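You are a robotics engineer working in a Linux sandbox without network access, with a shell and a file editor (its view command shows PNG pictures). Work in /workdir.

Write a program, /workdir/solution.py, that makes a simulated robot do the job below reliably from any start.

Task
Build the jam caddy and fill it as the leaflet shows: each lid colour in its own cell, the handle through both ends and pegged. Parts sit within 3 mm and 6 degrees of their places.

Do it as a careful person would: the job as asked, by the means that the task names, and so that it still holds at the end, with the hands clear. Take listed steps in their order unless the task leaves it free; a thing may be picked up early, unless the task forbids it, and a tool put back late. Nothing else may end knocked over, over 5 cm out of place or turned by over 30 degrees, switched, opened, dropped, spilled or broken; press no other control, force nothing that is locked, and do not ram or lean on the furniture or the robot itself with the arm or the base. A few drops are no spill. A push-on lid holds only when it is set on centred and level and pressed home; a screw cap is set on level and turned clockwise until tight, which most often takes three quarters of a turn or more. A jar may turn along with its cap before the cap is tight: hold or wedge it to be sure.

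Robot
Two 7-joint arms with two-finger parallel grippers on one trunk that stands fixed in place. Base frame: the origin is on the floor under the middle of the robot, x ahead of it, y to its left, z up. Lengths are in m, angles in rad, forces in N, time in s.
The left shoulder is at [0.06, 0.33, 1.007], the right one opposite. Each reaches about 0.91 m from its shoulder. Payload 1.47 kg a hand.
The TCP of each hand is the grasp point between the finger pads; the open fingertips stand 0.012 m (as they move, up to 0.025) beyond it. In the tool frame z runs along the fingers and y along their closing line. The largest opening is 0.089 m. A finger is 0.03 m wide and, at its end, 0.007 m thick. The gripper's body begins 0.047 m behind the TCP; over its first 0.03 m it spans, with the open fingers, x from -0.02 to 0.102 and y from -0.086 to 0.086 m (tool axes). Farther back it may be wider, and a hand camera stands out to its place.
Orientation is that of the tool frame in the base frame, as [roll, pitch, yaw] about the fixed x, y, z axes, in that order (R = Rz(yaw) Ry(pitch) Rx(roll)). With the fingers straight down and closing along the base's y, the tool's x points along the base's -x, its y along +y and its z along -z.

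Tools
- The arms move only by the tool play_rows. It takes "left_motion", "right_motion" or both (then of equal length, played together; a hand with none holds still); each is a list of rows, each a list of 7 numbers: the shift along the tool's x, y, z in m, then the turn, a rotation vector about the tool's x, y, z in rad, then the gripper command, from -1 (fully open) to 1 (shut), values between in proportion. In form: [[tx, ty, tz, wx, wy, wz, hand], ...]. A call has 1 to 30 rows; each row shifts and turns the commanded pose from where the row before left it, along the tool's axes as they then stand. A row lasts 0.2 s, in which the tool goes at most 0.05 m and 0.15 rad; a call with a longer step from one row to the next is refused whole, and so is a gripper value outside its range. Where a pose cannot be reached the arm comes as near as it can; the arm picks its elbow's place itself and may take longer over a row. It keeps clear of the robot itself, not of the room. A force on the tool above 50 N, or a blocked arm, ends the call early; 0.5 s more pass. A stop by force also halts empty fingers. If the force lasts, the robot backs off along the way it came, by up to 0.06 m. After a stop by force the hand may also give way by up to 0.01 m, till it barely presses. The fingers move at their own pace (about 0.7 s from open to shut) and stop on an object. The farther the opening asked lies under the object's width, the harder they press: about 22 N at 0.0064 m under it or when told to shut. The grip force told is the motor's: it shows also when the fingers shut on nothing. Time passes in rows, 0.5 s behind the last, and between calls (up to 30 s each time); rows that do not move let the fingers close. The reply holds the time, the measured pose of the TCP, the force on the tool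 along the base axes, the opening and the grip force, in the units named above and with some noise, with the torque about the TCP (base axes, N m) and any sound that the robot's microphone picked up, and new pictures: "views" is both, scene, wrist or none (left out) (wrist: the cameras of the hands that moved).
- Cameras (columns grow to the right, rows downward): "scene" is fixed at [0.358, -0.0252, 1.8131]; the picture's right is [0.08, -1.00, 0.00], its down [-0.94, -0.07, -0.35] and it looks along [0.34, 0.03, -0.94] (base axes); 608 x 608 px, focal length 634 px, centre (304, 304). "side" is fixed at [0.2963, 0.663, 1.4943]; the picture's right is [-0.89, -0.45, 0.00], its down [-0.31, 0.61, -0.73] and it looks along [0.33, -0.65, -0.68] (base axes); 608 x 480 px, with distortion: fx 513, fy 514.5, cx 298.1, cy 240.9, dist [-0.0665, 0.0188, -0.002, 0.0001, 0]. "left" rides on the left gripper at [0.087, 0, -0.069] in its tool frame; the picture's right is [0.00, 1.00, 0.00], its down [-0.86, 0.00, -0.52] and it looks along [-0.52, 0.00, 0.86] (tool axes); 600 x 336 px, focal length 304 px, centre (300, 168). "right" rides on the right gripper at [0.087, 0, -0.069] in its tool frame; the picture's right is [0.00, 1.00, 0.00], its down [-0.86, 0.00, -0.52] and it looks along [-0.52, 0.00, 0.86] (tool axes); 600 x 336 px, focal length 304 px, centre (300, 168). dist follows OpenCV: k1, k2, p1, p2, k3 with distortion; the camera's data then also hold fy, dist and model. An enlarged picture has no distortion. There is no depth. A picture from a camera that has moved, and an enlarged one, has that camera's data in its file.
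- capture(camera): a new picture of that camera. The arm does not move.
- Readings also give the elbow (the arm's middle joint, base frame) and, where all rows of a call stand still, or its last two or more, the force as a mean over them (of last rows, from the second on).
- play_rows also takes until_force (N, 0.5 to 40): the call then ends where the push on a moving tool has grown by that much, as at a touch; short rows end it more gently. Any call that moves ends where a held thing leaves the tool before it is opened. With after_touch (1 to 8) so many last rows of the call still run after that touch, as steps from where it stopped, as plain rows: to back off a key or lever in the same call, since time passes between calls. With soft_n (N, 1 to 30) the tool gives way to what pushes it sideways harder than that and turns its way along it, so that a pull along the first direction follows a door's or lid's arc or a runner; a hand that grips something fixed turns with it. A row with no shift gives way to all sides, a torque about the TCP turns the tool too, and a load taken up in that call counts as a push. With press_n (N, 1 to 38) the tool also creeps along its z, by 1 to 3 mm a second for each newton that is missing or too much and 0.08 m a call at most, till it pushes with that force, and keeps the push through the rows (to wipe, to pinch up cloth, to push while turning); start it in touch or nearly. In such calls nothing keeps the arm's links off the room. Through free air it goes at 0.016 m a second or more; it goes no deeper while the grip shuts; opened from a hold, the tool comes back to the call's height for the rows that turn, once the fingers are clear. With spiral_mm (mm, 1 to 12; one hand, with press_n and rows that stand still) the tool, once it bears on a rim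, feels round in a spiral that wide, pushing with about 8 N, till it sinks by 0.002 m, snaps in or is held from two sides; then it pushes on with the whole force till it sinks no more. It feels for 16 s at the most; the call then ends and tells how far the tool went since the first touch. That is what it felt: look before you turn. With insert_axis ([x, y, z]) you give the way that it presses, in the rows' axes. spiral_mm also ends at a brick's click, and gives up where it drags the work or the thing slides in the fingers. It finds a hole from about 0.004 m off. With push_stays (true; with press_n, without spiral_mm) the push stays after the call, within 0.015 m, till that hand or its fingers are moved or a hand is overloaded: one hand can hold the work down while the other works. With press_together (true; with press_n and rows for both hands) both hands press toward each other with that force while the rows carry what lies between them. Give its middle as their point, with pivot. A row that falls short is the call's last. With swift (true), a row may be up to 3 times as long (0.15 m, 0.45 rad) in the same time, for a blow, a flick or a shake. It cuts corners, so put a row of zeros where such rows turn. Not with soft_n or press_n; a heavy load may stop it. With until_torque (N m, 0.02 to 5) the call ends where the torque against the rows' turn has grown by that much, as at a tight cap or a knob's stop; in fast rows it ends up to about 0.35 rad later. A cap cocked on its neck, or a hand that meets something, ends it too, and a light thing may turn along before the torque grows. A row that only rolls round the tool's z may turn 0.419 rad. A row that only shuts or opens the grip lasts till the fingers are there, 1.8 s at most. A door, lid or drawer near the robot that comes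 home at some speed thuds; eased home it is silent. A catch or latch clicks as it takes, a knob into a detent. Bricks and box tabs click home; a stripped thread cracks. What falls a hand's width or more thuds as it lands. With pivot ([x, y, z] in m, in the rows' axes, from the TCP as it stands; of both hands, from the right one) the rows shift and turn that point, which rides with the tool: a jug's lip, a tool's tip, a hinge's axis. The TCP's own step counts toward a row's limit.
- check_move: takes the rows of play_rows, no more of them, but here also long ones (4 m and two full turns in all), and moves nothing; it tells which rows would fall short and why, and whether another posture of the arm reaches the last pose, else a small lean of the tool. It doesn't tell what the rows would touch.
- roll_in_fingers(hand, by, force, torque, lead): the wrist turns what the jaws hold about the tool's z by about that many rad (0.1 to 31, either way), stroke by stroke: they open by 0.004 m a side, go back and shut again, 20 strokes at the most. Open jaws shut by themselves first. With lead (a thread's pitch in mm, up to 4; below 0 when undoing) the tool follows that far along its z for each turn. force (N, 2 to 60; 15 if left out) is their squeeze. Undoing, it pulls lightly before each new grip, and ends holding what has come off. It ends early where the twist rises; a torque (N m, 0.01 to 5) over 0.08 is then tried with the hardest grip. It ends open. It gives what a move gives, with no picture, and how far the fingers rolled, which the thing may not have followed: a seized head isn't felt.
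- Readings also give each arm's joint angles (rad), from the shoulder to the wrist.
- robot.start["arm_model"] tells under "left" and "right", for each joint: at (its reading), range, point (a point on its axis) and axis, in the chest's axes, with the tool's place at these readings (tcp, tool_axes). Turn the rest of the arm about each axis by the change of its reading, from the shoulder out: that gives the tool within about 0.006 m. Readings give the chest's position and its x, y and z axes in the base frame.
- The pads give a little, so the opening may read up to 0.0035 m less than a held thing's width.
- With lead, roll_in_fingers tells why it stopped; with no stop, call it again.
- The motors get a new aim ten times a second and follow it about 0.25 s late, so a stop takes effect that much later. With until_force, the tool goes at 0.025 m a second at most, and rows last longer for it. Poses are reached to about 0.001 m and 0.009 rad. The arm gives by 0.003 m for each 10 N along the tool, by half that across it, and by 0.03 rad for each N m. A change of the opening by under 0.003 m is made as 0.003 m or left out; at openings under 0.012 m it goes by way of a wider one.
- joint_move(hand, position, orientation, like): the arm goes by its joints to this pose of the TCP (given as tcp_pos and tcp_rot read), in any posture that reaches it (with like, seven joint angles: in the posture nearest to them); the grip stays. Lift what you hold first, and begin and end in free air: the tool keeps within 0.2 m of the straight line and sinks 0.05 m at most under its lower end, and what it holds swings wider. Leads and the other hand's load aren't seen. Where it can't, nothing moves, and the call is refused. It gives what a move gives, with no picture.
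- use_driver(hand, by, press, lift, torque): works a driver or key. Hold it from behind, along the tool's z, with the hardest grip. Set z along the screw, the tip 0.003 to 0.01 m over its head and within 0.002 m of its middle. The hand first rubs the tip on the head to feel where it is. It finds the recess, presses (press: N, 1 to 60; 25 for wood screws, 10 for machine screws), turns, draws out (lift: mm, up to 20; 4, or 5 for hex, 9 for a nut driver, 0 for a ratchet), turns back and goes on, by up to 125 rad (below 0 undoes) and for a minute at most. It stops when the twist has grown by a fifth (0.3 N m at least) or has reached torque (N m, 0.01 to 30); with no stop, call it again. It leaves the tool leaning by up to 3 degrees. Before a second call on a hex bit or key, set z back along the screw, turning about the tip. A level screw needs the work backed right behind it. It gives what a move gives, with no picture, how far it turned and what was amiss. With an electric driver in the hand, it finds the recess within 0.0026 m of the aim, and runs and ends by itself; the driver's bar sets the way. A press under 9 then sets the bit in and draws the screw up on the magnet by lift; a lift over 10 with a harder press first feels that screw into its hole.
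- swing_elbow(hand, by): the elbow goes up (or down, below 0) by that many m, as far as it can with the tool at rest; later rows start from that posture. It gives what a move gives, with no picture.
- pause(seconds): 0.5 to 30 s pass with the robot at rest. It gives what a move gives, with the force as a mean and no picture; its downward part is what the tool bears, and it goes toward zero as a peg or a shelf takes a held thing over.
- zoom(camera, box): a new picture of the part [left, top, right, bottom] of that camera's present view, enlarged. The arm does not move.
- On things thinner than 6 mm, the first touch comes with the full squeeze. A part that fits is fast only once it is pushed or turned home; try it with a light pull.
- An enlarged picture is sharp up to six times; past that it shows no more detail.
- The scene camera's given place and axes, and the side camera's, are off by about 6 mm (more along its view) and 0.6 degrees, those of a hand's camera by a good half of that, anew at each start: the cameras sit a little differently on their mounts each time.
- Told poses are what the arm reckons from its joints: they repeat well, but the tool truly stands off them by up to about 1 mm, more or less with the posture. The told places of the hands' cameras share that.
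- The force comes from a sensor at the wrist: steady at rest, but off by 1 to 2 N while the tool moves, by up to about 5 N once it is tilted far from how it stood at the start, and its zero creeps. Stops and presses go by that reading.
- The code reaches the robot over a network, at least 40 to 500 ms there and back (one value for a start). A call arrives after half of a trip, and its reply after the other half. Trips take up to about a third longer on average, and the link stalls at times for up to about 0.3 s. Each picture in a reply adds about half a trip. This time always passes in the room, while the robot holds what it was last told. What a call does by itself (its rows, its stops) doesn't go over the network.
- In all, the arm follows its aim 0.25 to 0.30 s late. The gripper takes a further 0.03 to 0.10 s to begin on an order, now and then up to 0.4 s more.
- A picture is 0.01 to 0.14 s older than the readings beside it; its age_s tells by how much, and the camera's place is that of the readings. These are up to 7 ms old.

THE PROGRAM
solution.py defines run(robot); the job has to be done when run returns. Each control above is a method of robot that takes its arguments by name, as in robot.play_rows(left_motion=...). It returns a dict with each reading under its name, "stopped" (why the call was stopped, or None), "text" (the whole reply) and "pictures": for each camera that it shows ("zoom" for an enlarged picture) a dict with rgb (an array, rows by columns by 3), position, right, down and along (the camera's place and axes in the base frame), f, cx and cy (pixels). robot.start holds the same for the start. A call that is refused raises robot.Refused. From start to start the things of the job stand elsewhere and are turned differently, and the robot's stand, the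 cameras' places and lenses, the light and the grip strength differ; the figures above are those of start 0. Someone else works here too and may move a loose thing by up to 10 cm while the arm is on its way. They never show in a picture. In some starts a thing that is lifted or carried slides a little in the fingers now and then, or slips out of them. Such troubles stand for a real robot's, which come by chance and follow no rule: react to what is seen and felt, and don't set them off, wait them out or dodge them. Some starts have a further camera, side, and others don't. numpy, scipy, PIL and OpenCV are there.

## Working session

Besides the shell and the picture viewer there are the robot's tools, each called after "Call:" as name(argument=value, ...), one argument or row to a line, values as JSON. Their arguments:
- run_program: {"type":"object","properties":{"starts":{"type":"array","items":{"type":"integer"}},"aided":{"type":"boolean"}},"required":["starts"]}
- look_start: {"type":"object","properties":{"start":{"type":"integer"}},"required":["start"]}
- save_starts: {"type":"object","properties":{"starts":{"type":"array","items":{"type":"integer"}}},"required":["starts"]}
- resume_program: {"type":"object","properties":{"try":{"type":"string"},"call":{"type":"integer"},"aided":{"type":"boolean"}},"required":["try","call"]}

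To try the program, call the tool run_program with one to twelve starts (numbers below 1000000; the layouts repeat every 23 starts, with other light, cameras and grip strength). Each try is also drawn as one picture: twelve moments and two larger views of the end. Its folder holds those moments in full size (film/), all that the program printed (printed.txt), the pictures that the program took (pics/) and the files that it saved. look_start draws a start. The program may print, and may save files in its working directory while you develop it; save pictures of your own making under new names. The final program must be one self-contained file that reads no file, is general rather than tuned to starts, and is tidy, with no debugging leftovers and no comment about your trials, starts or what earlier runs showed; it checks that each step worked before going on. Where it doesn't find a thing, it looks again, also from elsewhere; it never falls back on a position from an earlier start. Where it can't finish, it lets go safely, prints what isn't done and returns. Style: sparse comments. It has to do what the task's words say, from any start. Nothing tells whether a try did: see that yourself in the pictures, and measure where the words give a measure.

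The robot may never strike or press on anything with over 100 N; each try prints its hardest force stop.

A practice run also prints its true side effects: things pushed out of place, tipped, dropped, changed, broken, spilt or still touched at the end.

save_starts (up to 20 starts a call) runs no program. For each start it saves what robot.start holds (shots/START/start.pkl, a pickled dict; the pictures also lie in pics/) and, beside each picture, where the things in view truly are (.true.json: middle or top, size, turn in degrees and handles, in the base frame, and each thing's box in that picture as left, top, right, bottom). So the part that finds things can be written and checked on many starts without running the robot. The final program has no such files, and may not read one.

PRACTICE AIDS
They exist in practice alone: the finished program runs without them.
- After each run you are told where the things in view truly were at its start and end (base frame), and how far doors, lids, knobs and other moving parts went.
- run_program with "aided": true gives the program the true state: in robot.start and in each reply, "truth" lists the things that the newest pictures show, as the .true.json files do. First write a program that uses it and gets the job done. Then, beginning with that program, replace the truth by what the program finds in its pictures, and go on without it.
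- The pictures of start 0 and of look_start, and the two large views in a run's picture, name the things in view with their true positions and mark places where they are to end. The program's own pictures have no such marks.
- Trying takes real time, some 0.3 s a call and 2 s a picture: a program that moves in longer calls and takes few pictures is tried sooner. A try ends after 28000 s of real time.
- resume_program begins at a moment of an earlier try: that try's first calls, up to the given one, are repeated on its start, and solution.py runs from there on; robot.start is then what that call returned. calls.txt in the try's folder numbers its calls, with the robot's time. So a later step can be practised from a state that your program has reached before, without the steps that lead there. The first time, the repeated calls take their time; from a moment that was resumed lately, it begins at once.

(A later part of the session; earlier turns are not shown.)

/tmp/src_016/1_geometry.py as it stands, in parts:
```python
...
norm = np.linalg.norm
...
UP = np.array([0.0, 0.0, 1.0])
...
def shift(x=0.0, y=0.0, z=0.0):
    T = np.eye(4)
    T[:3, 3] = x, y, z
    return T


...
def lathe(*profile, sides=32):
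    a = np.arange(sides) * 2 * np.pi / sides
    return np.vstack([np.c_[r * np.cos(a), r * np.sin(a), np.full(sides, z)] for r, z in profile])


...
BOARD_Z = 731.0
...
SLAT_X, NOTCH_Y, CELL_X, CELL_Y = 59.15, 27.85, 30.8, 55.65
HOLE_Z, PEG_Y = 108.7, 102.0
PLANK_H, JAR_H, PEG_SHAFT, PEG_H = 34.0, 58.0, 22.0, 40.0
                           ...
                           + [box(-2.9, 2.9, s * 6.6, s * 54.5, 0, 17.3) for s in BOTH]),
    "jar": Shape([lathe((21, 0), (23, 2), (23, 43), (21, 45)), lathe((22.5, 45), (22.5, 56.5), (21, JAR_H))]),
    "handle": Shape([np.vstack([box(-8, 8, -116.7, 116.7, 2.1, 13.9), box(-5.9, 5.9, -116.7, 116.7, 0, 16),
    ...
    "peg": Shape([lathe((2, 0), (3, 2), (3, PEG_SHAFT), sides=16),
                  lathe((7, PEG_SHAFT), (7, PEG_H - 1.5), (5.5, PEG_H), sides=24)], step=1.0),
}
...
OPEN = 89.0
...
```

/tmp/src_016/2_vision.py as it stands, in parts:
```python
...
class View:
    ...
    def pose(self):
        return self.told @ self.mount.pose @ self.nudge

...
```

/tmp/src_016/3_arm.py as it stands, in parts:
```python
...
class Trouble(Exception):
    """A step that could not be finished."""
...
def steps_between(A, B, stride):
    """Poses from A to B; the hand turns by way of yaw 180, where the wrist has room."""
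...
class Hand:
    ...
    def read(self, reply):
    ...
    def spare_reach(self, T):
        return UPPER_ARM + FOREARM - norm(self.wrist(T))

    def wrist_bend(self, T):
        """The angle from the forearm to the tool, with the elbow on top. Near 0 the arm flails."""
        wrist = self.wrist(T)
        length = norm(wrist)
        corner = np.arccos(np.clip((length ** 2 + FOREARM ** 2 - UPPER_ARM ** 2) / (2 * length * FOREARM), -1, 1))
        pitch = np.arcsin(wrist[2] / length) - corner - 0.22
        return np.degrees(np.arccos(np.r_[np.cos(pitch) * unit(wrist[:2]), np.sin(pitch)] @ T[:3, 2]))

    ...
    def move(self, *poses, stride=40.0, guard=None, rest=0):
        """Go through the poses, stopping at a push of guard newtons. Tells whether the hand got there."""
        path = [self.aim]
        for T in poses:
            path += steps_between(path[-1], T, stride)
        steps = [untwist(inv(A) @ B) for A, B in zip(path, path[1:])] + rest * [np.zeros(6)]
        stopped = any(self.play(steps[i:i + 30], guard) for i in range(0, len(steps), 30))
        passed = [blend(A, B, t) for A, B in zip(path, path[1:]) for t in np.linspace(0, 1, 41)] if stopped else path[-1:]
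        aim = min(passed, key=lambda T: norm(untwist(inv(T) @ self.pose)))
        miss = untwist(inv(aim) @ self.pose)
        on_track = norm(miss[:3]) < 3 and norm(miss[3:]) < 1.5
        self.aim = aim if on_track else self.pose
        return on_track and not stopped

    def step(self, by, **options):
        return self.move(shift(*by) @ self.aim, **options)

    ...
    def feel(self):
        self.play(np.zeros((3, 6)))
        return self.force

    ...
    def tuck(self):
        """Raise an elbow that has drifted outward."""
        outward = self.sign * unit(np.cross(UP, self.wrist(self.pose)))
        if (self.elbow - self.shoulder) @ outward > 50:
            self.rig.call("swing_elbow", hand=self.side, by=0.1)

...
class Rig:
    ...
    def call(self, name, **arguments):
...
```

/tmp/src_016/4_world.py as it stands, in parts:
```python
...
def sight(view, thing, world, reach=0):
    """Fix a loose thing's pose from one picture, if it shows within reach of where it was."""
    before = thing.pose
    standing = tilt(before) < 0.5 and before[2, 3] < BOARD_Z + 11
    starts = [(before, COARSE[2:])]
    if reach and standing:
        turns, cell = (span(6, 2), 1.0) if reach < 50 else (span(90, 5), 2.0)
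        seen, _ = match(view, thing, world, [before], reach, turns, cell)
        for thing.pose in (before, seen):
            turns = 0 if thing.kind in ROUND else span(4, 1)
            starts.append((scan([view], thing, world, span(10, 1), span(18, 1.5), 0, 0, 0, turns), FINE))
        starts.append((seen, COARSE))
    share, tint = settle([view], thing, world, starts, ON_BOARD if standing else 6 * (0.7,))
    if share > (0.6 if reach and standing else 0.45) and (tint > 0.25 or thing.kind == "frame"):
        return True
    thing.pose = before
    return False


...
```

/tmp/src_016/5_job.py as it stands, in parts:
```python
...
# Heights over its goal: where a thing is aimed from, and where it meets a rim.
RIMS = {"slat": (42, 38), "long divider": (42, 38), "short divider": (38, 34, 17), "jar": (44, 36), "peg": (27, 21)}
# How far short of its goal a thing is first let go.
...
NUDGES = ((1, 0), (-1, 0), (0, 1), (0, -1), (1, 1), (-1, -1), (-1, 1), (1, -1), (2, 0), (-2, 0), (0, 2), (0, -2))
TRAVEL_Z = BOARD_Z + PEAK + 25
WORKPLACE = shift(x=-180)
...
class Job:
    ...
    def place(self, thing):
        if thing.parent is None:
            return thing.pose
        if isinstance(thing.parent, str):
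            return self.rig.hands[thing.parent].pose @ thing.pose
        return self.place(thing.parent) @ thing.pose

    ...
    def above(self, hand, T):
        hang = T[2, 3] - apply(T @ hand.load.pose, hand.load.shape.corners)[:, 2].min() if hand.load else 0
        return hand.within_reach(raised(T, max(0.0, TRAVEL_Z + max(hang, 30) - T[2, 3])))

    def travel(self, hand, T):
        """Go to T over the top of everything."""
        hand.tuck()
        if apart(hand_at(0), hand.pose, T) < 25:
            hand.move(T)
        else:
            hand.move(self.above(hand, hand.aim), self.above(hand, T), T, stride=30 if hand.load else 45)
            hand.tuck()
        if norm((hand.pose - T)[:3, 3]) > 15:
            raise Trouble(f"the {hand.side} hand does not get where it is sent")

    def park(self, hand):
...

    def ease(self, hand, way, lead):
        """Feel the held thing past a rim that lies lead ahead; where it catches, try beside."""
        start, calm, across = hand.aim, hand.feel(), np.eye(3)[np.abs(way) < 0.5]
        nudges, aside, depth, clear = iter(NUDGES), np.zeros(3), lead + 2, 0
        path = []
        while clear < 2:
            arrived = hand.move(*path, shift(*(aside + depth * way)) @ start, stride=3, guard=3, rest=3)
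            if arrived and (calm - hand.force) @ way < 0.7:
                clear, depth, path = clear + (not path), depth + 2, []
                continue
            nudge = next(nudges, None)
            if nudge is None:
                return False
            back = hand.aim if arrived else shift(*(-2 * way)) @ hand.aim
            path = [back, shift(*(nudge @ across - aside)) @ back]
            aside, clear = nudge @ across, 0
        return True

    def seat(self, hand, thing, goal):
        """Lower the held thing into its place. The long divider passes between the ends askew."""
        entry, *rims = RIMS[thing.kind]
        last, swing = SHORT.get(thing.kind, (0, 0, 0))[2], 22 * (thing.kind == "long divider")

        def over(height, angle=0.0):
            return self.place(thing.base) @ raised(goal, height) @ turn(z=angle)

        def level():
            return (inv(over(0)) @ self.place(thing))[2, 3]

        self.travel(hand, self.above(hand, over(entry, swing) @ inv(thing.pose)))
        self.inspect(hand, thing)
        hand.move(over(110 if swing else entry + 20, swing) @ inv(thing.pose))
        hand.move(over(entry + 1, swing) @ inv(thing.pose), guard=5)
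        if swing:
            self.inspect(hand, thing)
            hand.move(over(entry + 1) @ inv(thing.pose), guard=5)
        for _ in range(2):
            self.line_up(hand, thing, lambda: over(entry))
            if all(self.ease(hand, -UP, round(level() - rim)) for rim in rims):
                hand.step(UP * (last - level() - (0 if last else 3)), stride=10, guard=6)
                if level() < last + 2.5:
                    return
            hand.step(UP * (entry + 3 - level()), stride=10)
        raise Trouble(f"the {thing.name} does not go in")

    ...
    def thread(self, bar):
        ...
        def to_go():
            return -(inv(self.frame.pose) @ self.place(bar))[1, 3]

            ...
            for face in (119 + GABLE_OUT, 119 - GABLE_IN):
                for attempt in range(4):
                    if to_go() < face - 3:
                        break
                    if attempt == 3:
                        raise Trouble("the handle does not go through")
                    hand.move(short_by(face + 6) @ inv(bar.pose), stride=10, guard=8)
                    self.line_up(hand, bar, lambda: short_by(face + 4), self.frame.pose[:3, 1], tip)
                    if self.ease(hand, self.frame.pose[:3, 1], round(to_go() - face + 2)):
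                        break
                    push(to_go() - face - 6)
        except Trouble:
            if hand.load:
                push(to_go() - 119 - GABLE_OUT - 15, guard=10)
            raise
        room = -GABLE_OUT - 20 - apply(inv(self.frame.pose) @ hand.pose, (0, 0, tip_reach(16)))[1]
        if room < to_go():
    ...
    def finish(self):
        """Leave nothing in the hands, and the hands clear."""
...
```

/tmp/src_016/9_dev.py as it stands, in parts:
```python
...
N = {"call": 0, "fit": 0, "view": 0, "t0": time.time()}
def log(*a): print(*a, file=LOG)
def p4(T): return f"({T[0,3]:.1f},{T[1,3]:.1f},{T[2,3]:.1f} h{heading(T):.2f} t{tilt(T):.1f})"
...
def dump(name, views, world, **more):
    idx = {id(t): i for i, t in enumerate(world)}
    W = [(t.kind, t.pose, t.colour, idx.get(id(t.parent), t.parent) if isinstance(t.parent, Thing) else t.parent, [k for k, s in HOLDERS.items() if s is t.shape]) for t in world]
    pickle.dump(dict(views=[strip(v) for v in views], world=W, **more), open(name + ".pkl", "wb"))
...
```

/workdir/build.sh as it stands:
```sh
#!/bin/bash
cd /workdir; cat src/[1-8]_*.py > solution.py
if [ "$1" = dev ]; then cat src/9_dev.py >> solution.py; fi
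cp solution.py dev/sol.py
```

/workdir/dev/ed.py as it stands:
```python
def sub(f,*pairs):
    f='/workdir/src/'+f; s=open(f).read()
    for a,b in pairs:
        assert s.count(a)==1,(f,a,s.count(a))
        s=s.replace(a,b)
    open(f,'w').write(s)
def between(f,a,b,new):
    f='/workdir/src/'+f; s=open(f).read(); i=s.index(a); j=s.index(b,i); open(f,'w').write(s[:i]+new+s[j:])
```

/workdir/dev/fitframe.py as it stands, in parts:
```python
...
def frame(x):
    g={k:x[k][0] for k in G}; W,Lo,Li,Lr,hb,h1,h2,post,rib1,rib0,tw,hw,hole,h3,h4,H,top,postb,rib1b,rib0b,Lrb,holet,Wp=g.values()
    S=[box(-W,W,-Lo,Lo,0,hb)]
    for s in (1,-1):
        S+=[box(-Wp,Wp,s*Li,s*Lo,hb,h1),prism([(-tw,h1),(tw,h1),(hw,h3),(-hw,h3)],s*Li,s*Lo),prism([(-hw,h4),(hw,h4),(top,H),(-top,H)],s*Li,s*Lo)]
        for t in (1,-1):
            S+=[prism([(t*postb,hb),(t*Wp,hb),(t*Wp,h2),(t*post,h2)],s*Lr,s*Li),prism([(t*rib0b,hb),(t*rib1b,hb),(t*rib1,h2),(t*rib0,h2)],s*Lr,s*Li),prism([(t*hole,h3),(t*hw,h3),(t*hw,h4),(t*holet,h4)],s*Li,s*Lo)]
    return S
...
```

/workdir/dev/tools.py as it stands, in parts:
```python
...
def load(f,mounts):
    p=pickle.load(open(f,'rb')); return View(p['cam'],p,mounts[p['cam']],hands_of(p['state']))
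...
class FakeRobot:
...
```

```bash
cd /workdir && grep -B7 "TROUBLE the green" runs/016_start0/log.txt | cut -c1-170; grep -E "^#36[4-8] " runs/016_start0/texts.txt | cut -c1-200; grep -A22 "^#368 " runs/016_start0/texts.txt | grep -i -E "stop|sound|heard|thud" ; grep -h -B5 "left the tool" runs/013_start3/log.txt | head -8 | cut -c1-170; grep -h "^#" runs/016_start*/texts.txt | grep -o "\[.*\]" | sort | uniq -c
cd dev; python - <<'E'
from tools import *
job=Job(FakeRobot(0)); T=shift(647.1,152.5,949.2); T[:3,:3]=Rotation.from_euler('xyz',[3.019,0.461,0.293]).as_matrix()
print(job.left.spare_reach(T), job.left.wrist_bend(T))
E
```

```text
  #362 play_ r (597.1,-303.6,881.9 h-89.96 t160.1) w60.8 F[-0.26  0.1   0.34] sp172 j7 -1.8 ey-369   
  #363 play_ r (597.3,-303.6,841.8 h-89.92 t160.1) w60.8 F[-0.3  0.3  0.4] sp178 j7 -1.8 ey-374   
 sight131 green jar r0 True 0.73 0.81 (597.7,-295.0,731.2 h-0.07 t0.0) moved 0.5
  #365 play_ r (597.1,-304.0,806.9 h-89.92 t160.1) w60.8 F[-0.3  0.3  0.5] sp182 j7 -1.8 ey-378 6  
  #366 play_ r (597.1,-304.0,806.9 h-89.92 t160.1) w45.5 F[-0.21  0.09  0.52] sp182 j7 -1.8 ey-378   
  #367 play_ r (596.8,-303.7,832.0 h-89.96 t160.1) w45.5 F[ 0.   0.2 -1.1] sp181 j7 -1.8 ey-375 12  
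  #368 play_ r (596.8,-304.0,882.6 h-90.10 t160.2) w34.7 F[-0.4  0.1  0.3] sp174 j7 -1.8 ey-368  stopped in row 3 (right hand): the held thing left the tool; the commande
TROUBLE the green jar has slipped from the fingers
#365 ["right joints allow a turn about the tool's z of"] clock: 528.7
#366 ['left_mean force', "right joints allow a turn about the tool's z of", 'right_mean force'] clock: 530.4
#367 ["right joints allow a turn about the tool's z of"] clock: 532.0
#368 ["right joints allow a turn about the tool's z of", 'stopped in row 3 (right hand)'] clock: 533.4
#368 ["right joints allow a turn about the tool's z of", 'stopped in row 3 (right hand)'] clock: 533.4
stopped in row 3 (right hand): the held thing left the tool; the commanded pose is now the measured one
  #96 play_ l (661.0,283.8,775.3 h87.33 t160.3) w22.8 F[-0.2  0.2  0.2] T[-0.01 -0.03  0.03] sp119 j7 -1.8 ey382 6  
  #97 play_ l (660.8,283.9,775.1 h87.33 t160.3) w7.2 F[-0.4  0.3  0.1] T[-0.02  0.    0.04] sp119 j7 -1.8 ey382   
  #98 play_ l (660.4,283.4,800.2 h87.33 t160.3) w6.8 F[-0.2  0.   0.1] T[ 0.02 -0.01  0.02] sp119 j7 -1.8 ey380   
  #99 play_ l (660.4,283.5,850.6 h87.33 t160.3) w6.8 F[-0.1  0.  -0.2] T[0.   0.01 0.01] sp114 j7 -1.7 ey377   
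seat left slat frame [call 99, 571s]
  #100 play_ l (609.9,112.2,927.9 h88.58 t160.3) w0.0 F[0.  0.  0.5] T[0.03 0.01 0.01] sp135 j7 -1.4 ey325  stopped in row 10 (left hand): the held thing left the tool; t
      1 ["left joints allow a turn about the tool's z of", 'left_mean force', 'right_mean force', 'stopped in row 4 (left hand)']
      4 ["left joints allow a turn about the tool's z of", 'left_mean force', 'right_mean force', 'stopped in row 5 (left hand)']
      5 ["left joints allow a turn about the tool's z of", 'left_mean force', 'right_mean force', 'stopped in row 6 (left hand)']
      1 ["left joints allow a turn about the tool's z of", 'left_mean force', 'right_mean force', 'stopped in row 7 (left hand)']
    308 ["left joints allow a turn about the tool's z of", 'left_mean force', 'right_mean force']
      9 ["left joints allow a turn about the tool's z of", 'stopped in row 2 (left hand)']
      7 ["left joints allow a turn about the tool's z of", 'stopped in row 4 (left hand)']
     20 ["left joints allow a turn about the tool's z of", 'stopped in row 5 (left hand)']
      4 ["left joints allow a turn about the tool's z of", 'stopped in row 6 (left hand)']
      1 ["left joints allow a turn about the tool's z of", 'stopped in row 7 (left hand)']
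    450 ["left joints allow a turn about the tool's z of"]
      1 ["right joints allow a turn about the tool's z of", 'stopped in row 3 (right hand)']
     23 ["right joints allow a turn about the tool's z of", 'stopped in row 4 (right hand)']
      1 ["right joints allow a turn about the tool's z of", 'stopped in row 5 (right hand)']
    404 ["right joints allow a turn about the tool's z of"]
      1 ['left hand out of reach, approached as far as the arm can', "left joints allow a turn about the tool's z of"]
      2 ['left hand out of reach, approached as far as the arm can']
      1 ['left_mean force', "right joints allow a turn about the tool's z of", 'right_mean force', 'stopped in row 5 (right hand)']
    249 ['left_mean force', "right joints allow a turn about the tool's z of", 'right_mean force']
      4 ['right hand out of reach, approached as far as the arm can']
     33 []
0.61761431580112 111.83533662935933
```

```bash
cd /workdir && grep -h -E "out of reach, appr.*: row|out of reach, appr.*: " runs/016_start*/texts.txt | grep -v "^#" | cut -c1-200; grep -h "^stopped" runs/016_start*/texts.txt | sed -E 's/[0-9]+/N/g' | sort | uniq -c | sort -rn | cut -c1-330 | head -5; for s in 0 5 6 7; do grep -o -E "^#[0-9]+ \['(left|right) hand out" runs/016_start$s/texts.txt | cut -d' ' -f1 | while read n; do grep -B1 -- " $n " runs/016_start$s/log.txt | cut -c1-130; done; done
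```

```text
right hand out of reach, approached as far as the arm can: row 1
left hand out of reach, approached as far as the arm can: row 1
left hand out of reach, approached as far as the arm can: row 13 (row 13: the arm is stretched; short by 0.008 m and 0.105 rad)
right hand out of reach, approached as far as the arm can: row 1
right hand out of reach, approached as far as the arm can: row 1
left hand out of reach, approached as far as the arm can: row 1
right hand out of reach, approached as far as the arm can: row 1
     52 stopped in row N (left hand): the force on the tool changed by as much as was asked; the commanded pose now lies on the row's line, as far along as the tool got
     25 stopped in row N (right hand): the force on the tool changed by as much as was asked; the commanded pose now lies on the row's line, as far along as the tool got
      1 stopped in row N (right hand): the held thing left the tool; the commanded pose is now the measured one
  #37 play_ r (400.3,-149.4,913.6 h-90.10 t179.8) w88.7 F[-0.1  0.2  0.1] sp303 j7 -0.9 ey-387   
  #38 swing r (400.2,-149.2,913.5 h-90.10 t179.8) w88.7 F[-0.1 -0.1  0.1] sp303 j7 -1.0 ey-360   
  #377 play_ l (400.2,146.1,914.8 h90.10 t179.9) w88.7 F[ 0.  -0.6 -0.3] sp301 j7 -0.9 ey391   
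  #378 swing l (400.3,146.2,914.8 h90.22 t180.0) w88.7 F[ 0.  -0.3 -0.7] sp302 j7 -0.9 ey370   
seat left green jar [call 424, 1854s]
  #425 play_ l (647.1,152.5,949.2 h-160.08 t152.7) w46.1 F[-0.2 -0.6 -0.4] sp1 j7 0.5 ey285   
  #37 play_ r (400.3,-150.3,913.9 h-89.93 t180.0) w88.9 F[0.3 0.  0.2] sp304 j7 -0.9 ey-389   
  #38 swing r (399.4,-150.3,914.0 h-89.99 t180.0) w88.9 F[ 0.1 -0.1  0.2] sp304 j7 -1.0 ey-370   
  #37 play_ r (400.0,-149.5,914.1 h-90.10 t179.5) w88.8 F[ 0.2 -0.1  0.1] sp303 j7 -0.9 ey-390   
  #38 swing r (400.1,-149.5,913.8 h-90.10 t179.5) w88.8 F[ 0.3 -0.1  0.2] sp304 j7 -0.9 ey-368   
  #539 play_ l (399.2,150.5,912.8 h89.82 t180.0) w88.8 F[ 0.2  0.3 -0.4] sp305 j7 -0.9 ey396   
  #540 swing l (399.4,150.4,912.7 h89.82 t180.0) w88.8 F[0.3 0.5 0.1] sp305 j7 -0.9 ey377   
  #37 play_ r (400.1,-149.6,914.7 h-90.10 t179.9) w88.8 F[ 0.1 -0.3 -0.2] sp303 j7 -0.9 ey-388   
  #38 swing r (400.3,-149.5,914.5 h-90.22 t179.9) w88.8 F[ 0.2 -0.1 -0.1] sp303 j7 -1.0 ey-363   
```

```bash
cd /workdir && python - <<'E'
import sys; sys.path.insert(0,'dev')
from ed import *
sub('1_geometry.py',("lathe((22.5, 45), (22.5, 56.5), (21, JAR_H))","lathe((23, 45), (23, 57.3), (22.3, JAR_H))"),
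 ("lathe((7, PEG_SHAFT), (7, PEG_H - 1.5), (5.5, PEG_H), sides=24)","lathe((6.8, PEG_SHAFT), (6.8, PEG_H - 1.3), (5.5, PEG_H), sides=24)"))
sub('4_world.py',("""    if share > (0.6 if reach and standing else 0.45) and (tint > 0.25 or thing.kind == "frame"):""",
"""    if share > (0.62 - 0.17 * tint if reach and standing else 0.45) and (tint > 0.25 or thing.kind == "frame"):"""))
sub('3_arm.py',("""        on_track = norm(miss[:3]) < 3 and norm(miss[3:]) < 1.5""","""        on_track = norm(miss[:3]) < 3.5 and norm(miss[3:]) < 1.5"""))
sub('5_job.py',("""            hand.move(self.above(hand, hand.aim), self.above(hand, T), T, stride=30 if hand.load else 45)
            hand.tuck()
        if norm((hand.pose - T)[:3, 3]) > 15:
            raise Trouble(f"the {hand.side} hand does not get where it is sent")
""","""            start, stride = self.above(hand, hand.aim), 30 if hand.load else 45
            across = map(hand.within_reach, steps_between(start, self.above(hand, T), 0.9 * stride))
            hand.move(start, *across, T, stride=stride)
            hand.tuck()
        if norm((hand.pose - T)[:3, 3]) > 15:
            raise Trouble(f"the {hand.side} hand does not get where it is sent")
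        hand.aim = shift(*(hand.pose - hand.aim)[:3, 3]) @ hand.aim
"""),
("""            if all(self.ease(hand, -UP, round(level() - rim)) for rim in rims):""",
"""            if all(self.ease(hand, -UP, round(level() - rim), SIDEWAYS if rim == NOTCH_Z else LEVEL) for rim in rims):"""),
("""self.ease(hand, self.frame.pose[:3, 1], round(to_go() - face + 2)):""","""self.ease(hand, self.frame.pose[:3, 1], round(to_go() - face + 2), UPRIGHT):"""),
(""""short divider": (38, 34, 17),""",""""short divider": (38, 34, NOTCH_Z),"""),
("""TRAVEL_Z = BOARD_Z""","""# The two directions in which the nudges go.
LEVEL, UPRIGHT, SIDEWAYS = np.array([((1, 0, 0), (0, 1, 0)), ((1, 0, 0), (0, 0, 1)), ((0, 1, 0), (0, 0.5, 0))])
TRAVEL_Z = BOARD_Z"""))
sub('1_geometry.py',("HOLE_Z, PEG_Y = 108.7, 102.0","NOTCH_Z, HOLE_Z, PEG_Y = 17.0, 108.7, 102.0"))
between('5_job.py',"    def ease(","    def seat(",'''    def ease(self, hand, way, lead, across):
        """Feel the held thing past a rim that lies lead ahead; where it catches, try beside."""
        calm, origin = hand.feel(), hand.pose[:3, 3]
        nudges, depth, clear = iter(NUDGES), lead + 2, 0
        while clear < 2:
            arrived = hand.step(way * round(depth - (hand.pose[:3, 3] - origin) @ way), stride=3, guard=3, rest=3)
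            if arrived and (calm - hand.force) @ way < 0.7:
                clear, depth = clear + 1, depth + 2
                continue
            nudge = next(nudges, None)
            if nudge is None:
                return False
            back = hand.aim if arrived else shift(*(-2 * way)) @ hand.aim
            aside = (origin + nudge @ across - hand.pose[:3, 3]) * across.any(0)
            hand.move(back, shift(*aside) @ back)
            clear = -1
        return True

''')
s=open('src/9_dev.py').read()
s+='''

# ---- injected drops (recovery practice)
import os, json, glob
PLAN = {}
_init = Job.__init__
def init(self, robot):
    _init(self, robot); N["job"] = self
    if os.path.exists("/workdir/dev/drops.json") and not sys.modules.get("tools"):
        D = json.load(open("/workdir/dev/drops.json")); key = np.round(robot.start["left_tcp_pos"], 3)
        n = min(D["keys"], key=lambda k: norm(np.array(D["keys"][k]) - np.r_[robot.start["left_tcp_pos"], robot.start["right_tcp_pos"]]))
        PLAN.update(D["plans"].get(n, {})); log("PLAN", n, PLAN)
Job.__init__ = init
_play = Hand.play
def play(self, steps, guard=None):
    job = N["job"]; t = self.load
    i = str(job.parts.index(t)) if t in job.parts else None
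    if i in PLAN.get("drop", {}) and not guard and np.abs(steps).max() > 0:
        left = PLAN["drop"][i]
        if left >= len(steps): PLAN["drop"][i] = left - len(steps)
        else:
            del PLAN["drop"][i]; wide = float(np.clip(1 - 2 * (self.opening + 10) / OPEN, -1, 1))
            rows = [[*map(float, s[:3] / 1000), *map(float, np.radians(s[3:])), self.command if k < left else wide] for k, s in enumerate(list(steps[:left + 2]) + [np.zeros(6)])]
            self.rig.call("play_rows", **{f"{self.side}_motion": rows[-30:]}); self.command = wide
            self.aim, self.load = self.pose, None
            log("DROP", t.name, p4(job.place(t))); raise Trouble(f"the {t.name} has slipped from the fingers")
    return _play(self, steps, guard)
Hand.play = play
_call2 = Rig.call
def call2(self, name, **k):
    r = _call2(self, name, **k)
    if r.get("truth"): N["truth"] = r["truth"]
    return r
Rig.call = call2
_carve2 = carve
def carve(views, thing, world, centre):
    key = {"red": "strawb", "orange": "apricot", "purple": "plum", "green": "goose", "blue": "blueb", "yellow": "lemon"}.get(thing.colour, thing.kind)
    T = N.get("truth") or []
    log("  truth", str([{k: v for k, v in (t.items() if isinstance(t, dict) else []) if k != "box"} for t in (T if isinstance(T, list) else T.values()) if key in str(t)])[:420])
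    return _carve2(views, thing, world, centre)
_insist2 = Job.insist
def insist2(self, step, *a):
    if a and PLAN:
        i = self.parts.index(a[0])
        if i in PLAN.get("skip", []) or (a[0].base is not self.frame and a[0].base not in self.done): return log("SKIP", a[0].name)
        try: return _insist2(self, step, *a)
        except Exception as e:
            log("GAVEUP", a[0].name, e)
            try: self.finish()
            except Exception as e: log("finish failed", e)
    else: return _insist2(self, step, *a)
Job.insist = insist2
'''
open('src/9_dev.py','w').write(s)
E
cat > dev/mkdrops.py <<'E'
"""mkdrops.py 'start:part@row,part@row/skip,skip' ...   parts: 0,1 slats 2 long 3,4 short 5-10 jars 11 handle 12,13 pegs"""
import sys,json,pickle,glob,os
keys={}
for f in glob.glob('/workdir/shots/*/start.pkl'):
    s=pickle.load(open(f,'rb')); keys[f.split('/')[-2]]=list(s['left_tcp_pos'])+list(s['right_tcp_pos'])
plans={}
for a in sys.argv[1:]:
    n,r=a.split(':'); d,_,sk=r.partition('/')
    skip=[]
    for x in filter(None,sk.split(',')):
        lo,_,hi=x.partition('-'); skip+=range(int(lo),int(hi or lo)+1)
    plans[n]=dict(drop={x.split('@')[0]:int(x.split('@')[1]) for x in d.split(',') if x},skip=skip)
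json.dump(dict(keys=keys,plans=plans),open('/workdir/dev/drops.json','w'))
print(len(keys),len({tuple(v) for v in keys.values()}))
E
./build.sh dev; python -c "
import json;print(json.dumps(json.load(open('/workdir/shots/0/pics/000_scene.true.json')))[:500])" 2>/dev/null || ls shots/0 shots/0/pics; grep -n -A8 "^seat left slat" runs/016_start5/log.txt | head -5 | cut -c1-100; grep -E "^#(9[0-9]|10[0-3]) " runs/016_start5/texts.txt | sed -E 's/\[.*\]//' | tr '\n' ' '
```

```text
{"time_s": 0.0, "things": [{"name": "caddy frame", "centre": [0.746, 0.0, 0.795], "size": [0.187, 0.141, 0.128], "yaw": -91.0, "tilt": 0, "foot_top_z": [0.731, 0.858], "box": [252, 255, 368, 346]}, {"name": "side slat", "centre": [0.6, 0.302, 0.748], "size": [0.17, 0.007, 0.034], "yaw": -91.0, "tilt": 0, "foot_top_z": [0.731, 0.765], "box": [77, 361, 180, 377]}, {"name": "side slat", "centre": [0.655, 0.301, 0.748], "size": [0.17, 0.007, 0.034], "yaw": -91.0, "tilt": 0, "foot_top_z": [0.731, 0.7
66:seat left slat [call 51, 255s]
67-  #52 play_ l (673.1,-21.3,928.8 h90.29 t159.8) w6.6 F[-0.1 -0.2 -0.5] sp40 j7 -1.3 ey219   
68- fit6 frame 0.93/2352 d[ 0.18  0.08  0.06 -0.    0.   -0.  ] slat 0.98/319 d[-0.08 -0.03  0.52 -0
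69-  #56 play_ l (673.4,-20.8,844.9 h90.29 t159.8) w6.6 F[-0.4  0.  -0.7] sp54 j7 -1.4 ey209   
70-  #57 play_ l (673.3,-20.6,826.2 h90.29 t159.8) w6.6 F[-0.3 -0.1 -0.3] sp56 j7 -1.4 ey208 5  
#93  clock: 172.9 #94  clock: 173.9 #95  clock: 174.9 #96  clock: 176.4 #97  clock: 178.2 #98  clock: 180.3 #99  clock: 182.3 #100  clock: 184.4 #101  clock: 186.4 #102  clock: 188.5 #103  clock: 190.2 
```

```bash
cd /workdir && python - <<'E'
import sys; sys.path.insert(0,'dev')
from ed import *
sub('9_dev.py',("""    T = N.get("truth") or []
    log("  truth", str([{k: v for k, v in (t.items() if isinstance(t, dict) else []) if k != "box"} for t in (T if isinstance(T, list) else T.values()) if key in str(t)])[:420])""",
"""    T = N.get("truth") or []
    try:
        T = T.get("things", T) if isinstance(T, dict) else T
        log("  truth", [(t.get("centre"), t.get("yaw"), t.get("tilt"), t.get("foot_top_z")) for t in T if key in t["name"]])
    except Exception: log("  truth?", str(T)[:300])"""))
E
./build.sh dev; python dev/mkdrops.py 1:0@2,1@8,2@14,3@5,4@17/5-13 2:0@16,1@4,2@3,3@12,4@9/5-13 4:0@11,1@19,2@9,3@16,4@2/5-13 8:0@6,1@13,2@18,3@8,4@14/5-13 9:5@2,6@7,7@12,8@16/9-13 10:5@14,6@4,7@10,8@1/9-13 11:6@17,8@5,9@13,10@9/11-13 12:11@3,12@2,13@9/0-4 13:11@8,12@6,13@12/0-4 14:11@12,12@10,13@4/ 15:11@5,12@14,13@7/0-10 16:11@1,12@8,13@1/0-10
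python -c "
import sys; sys.path.insert(0,'dev'); import tools"
```

```text
40 40
```

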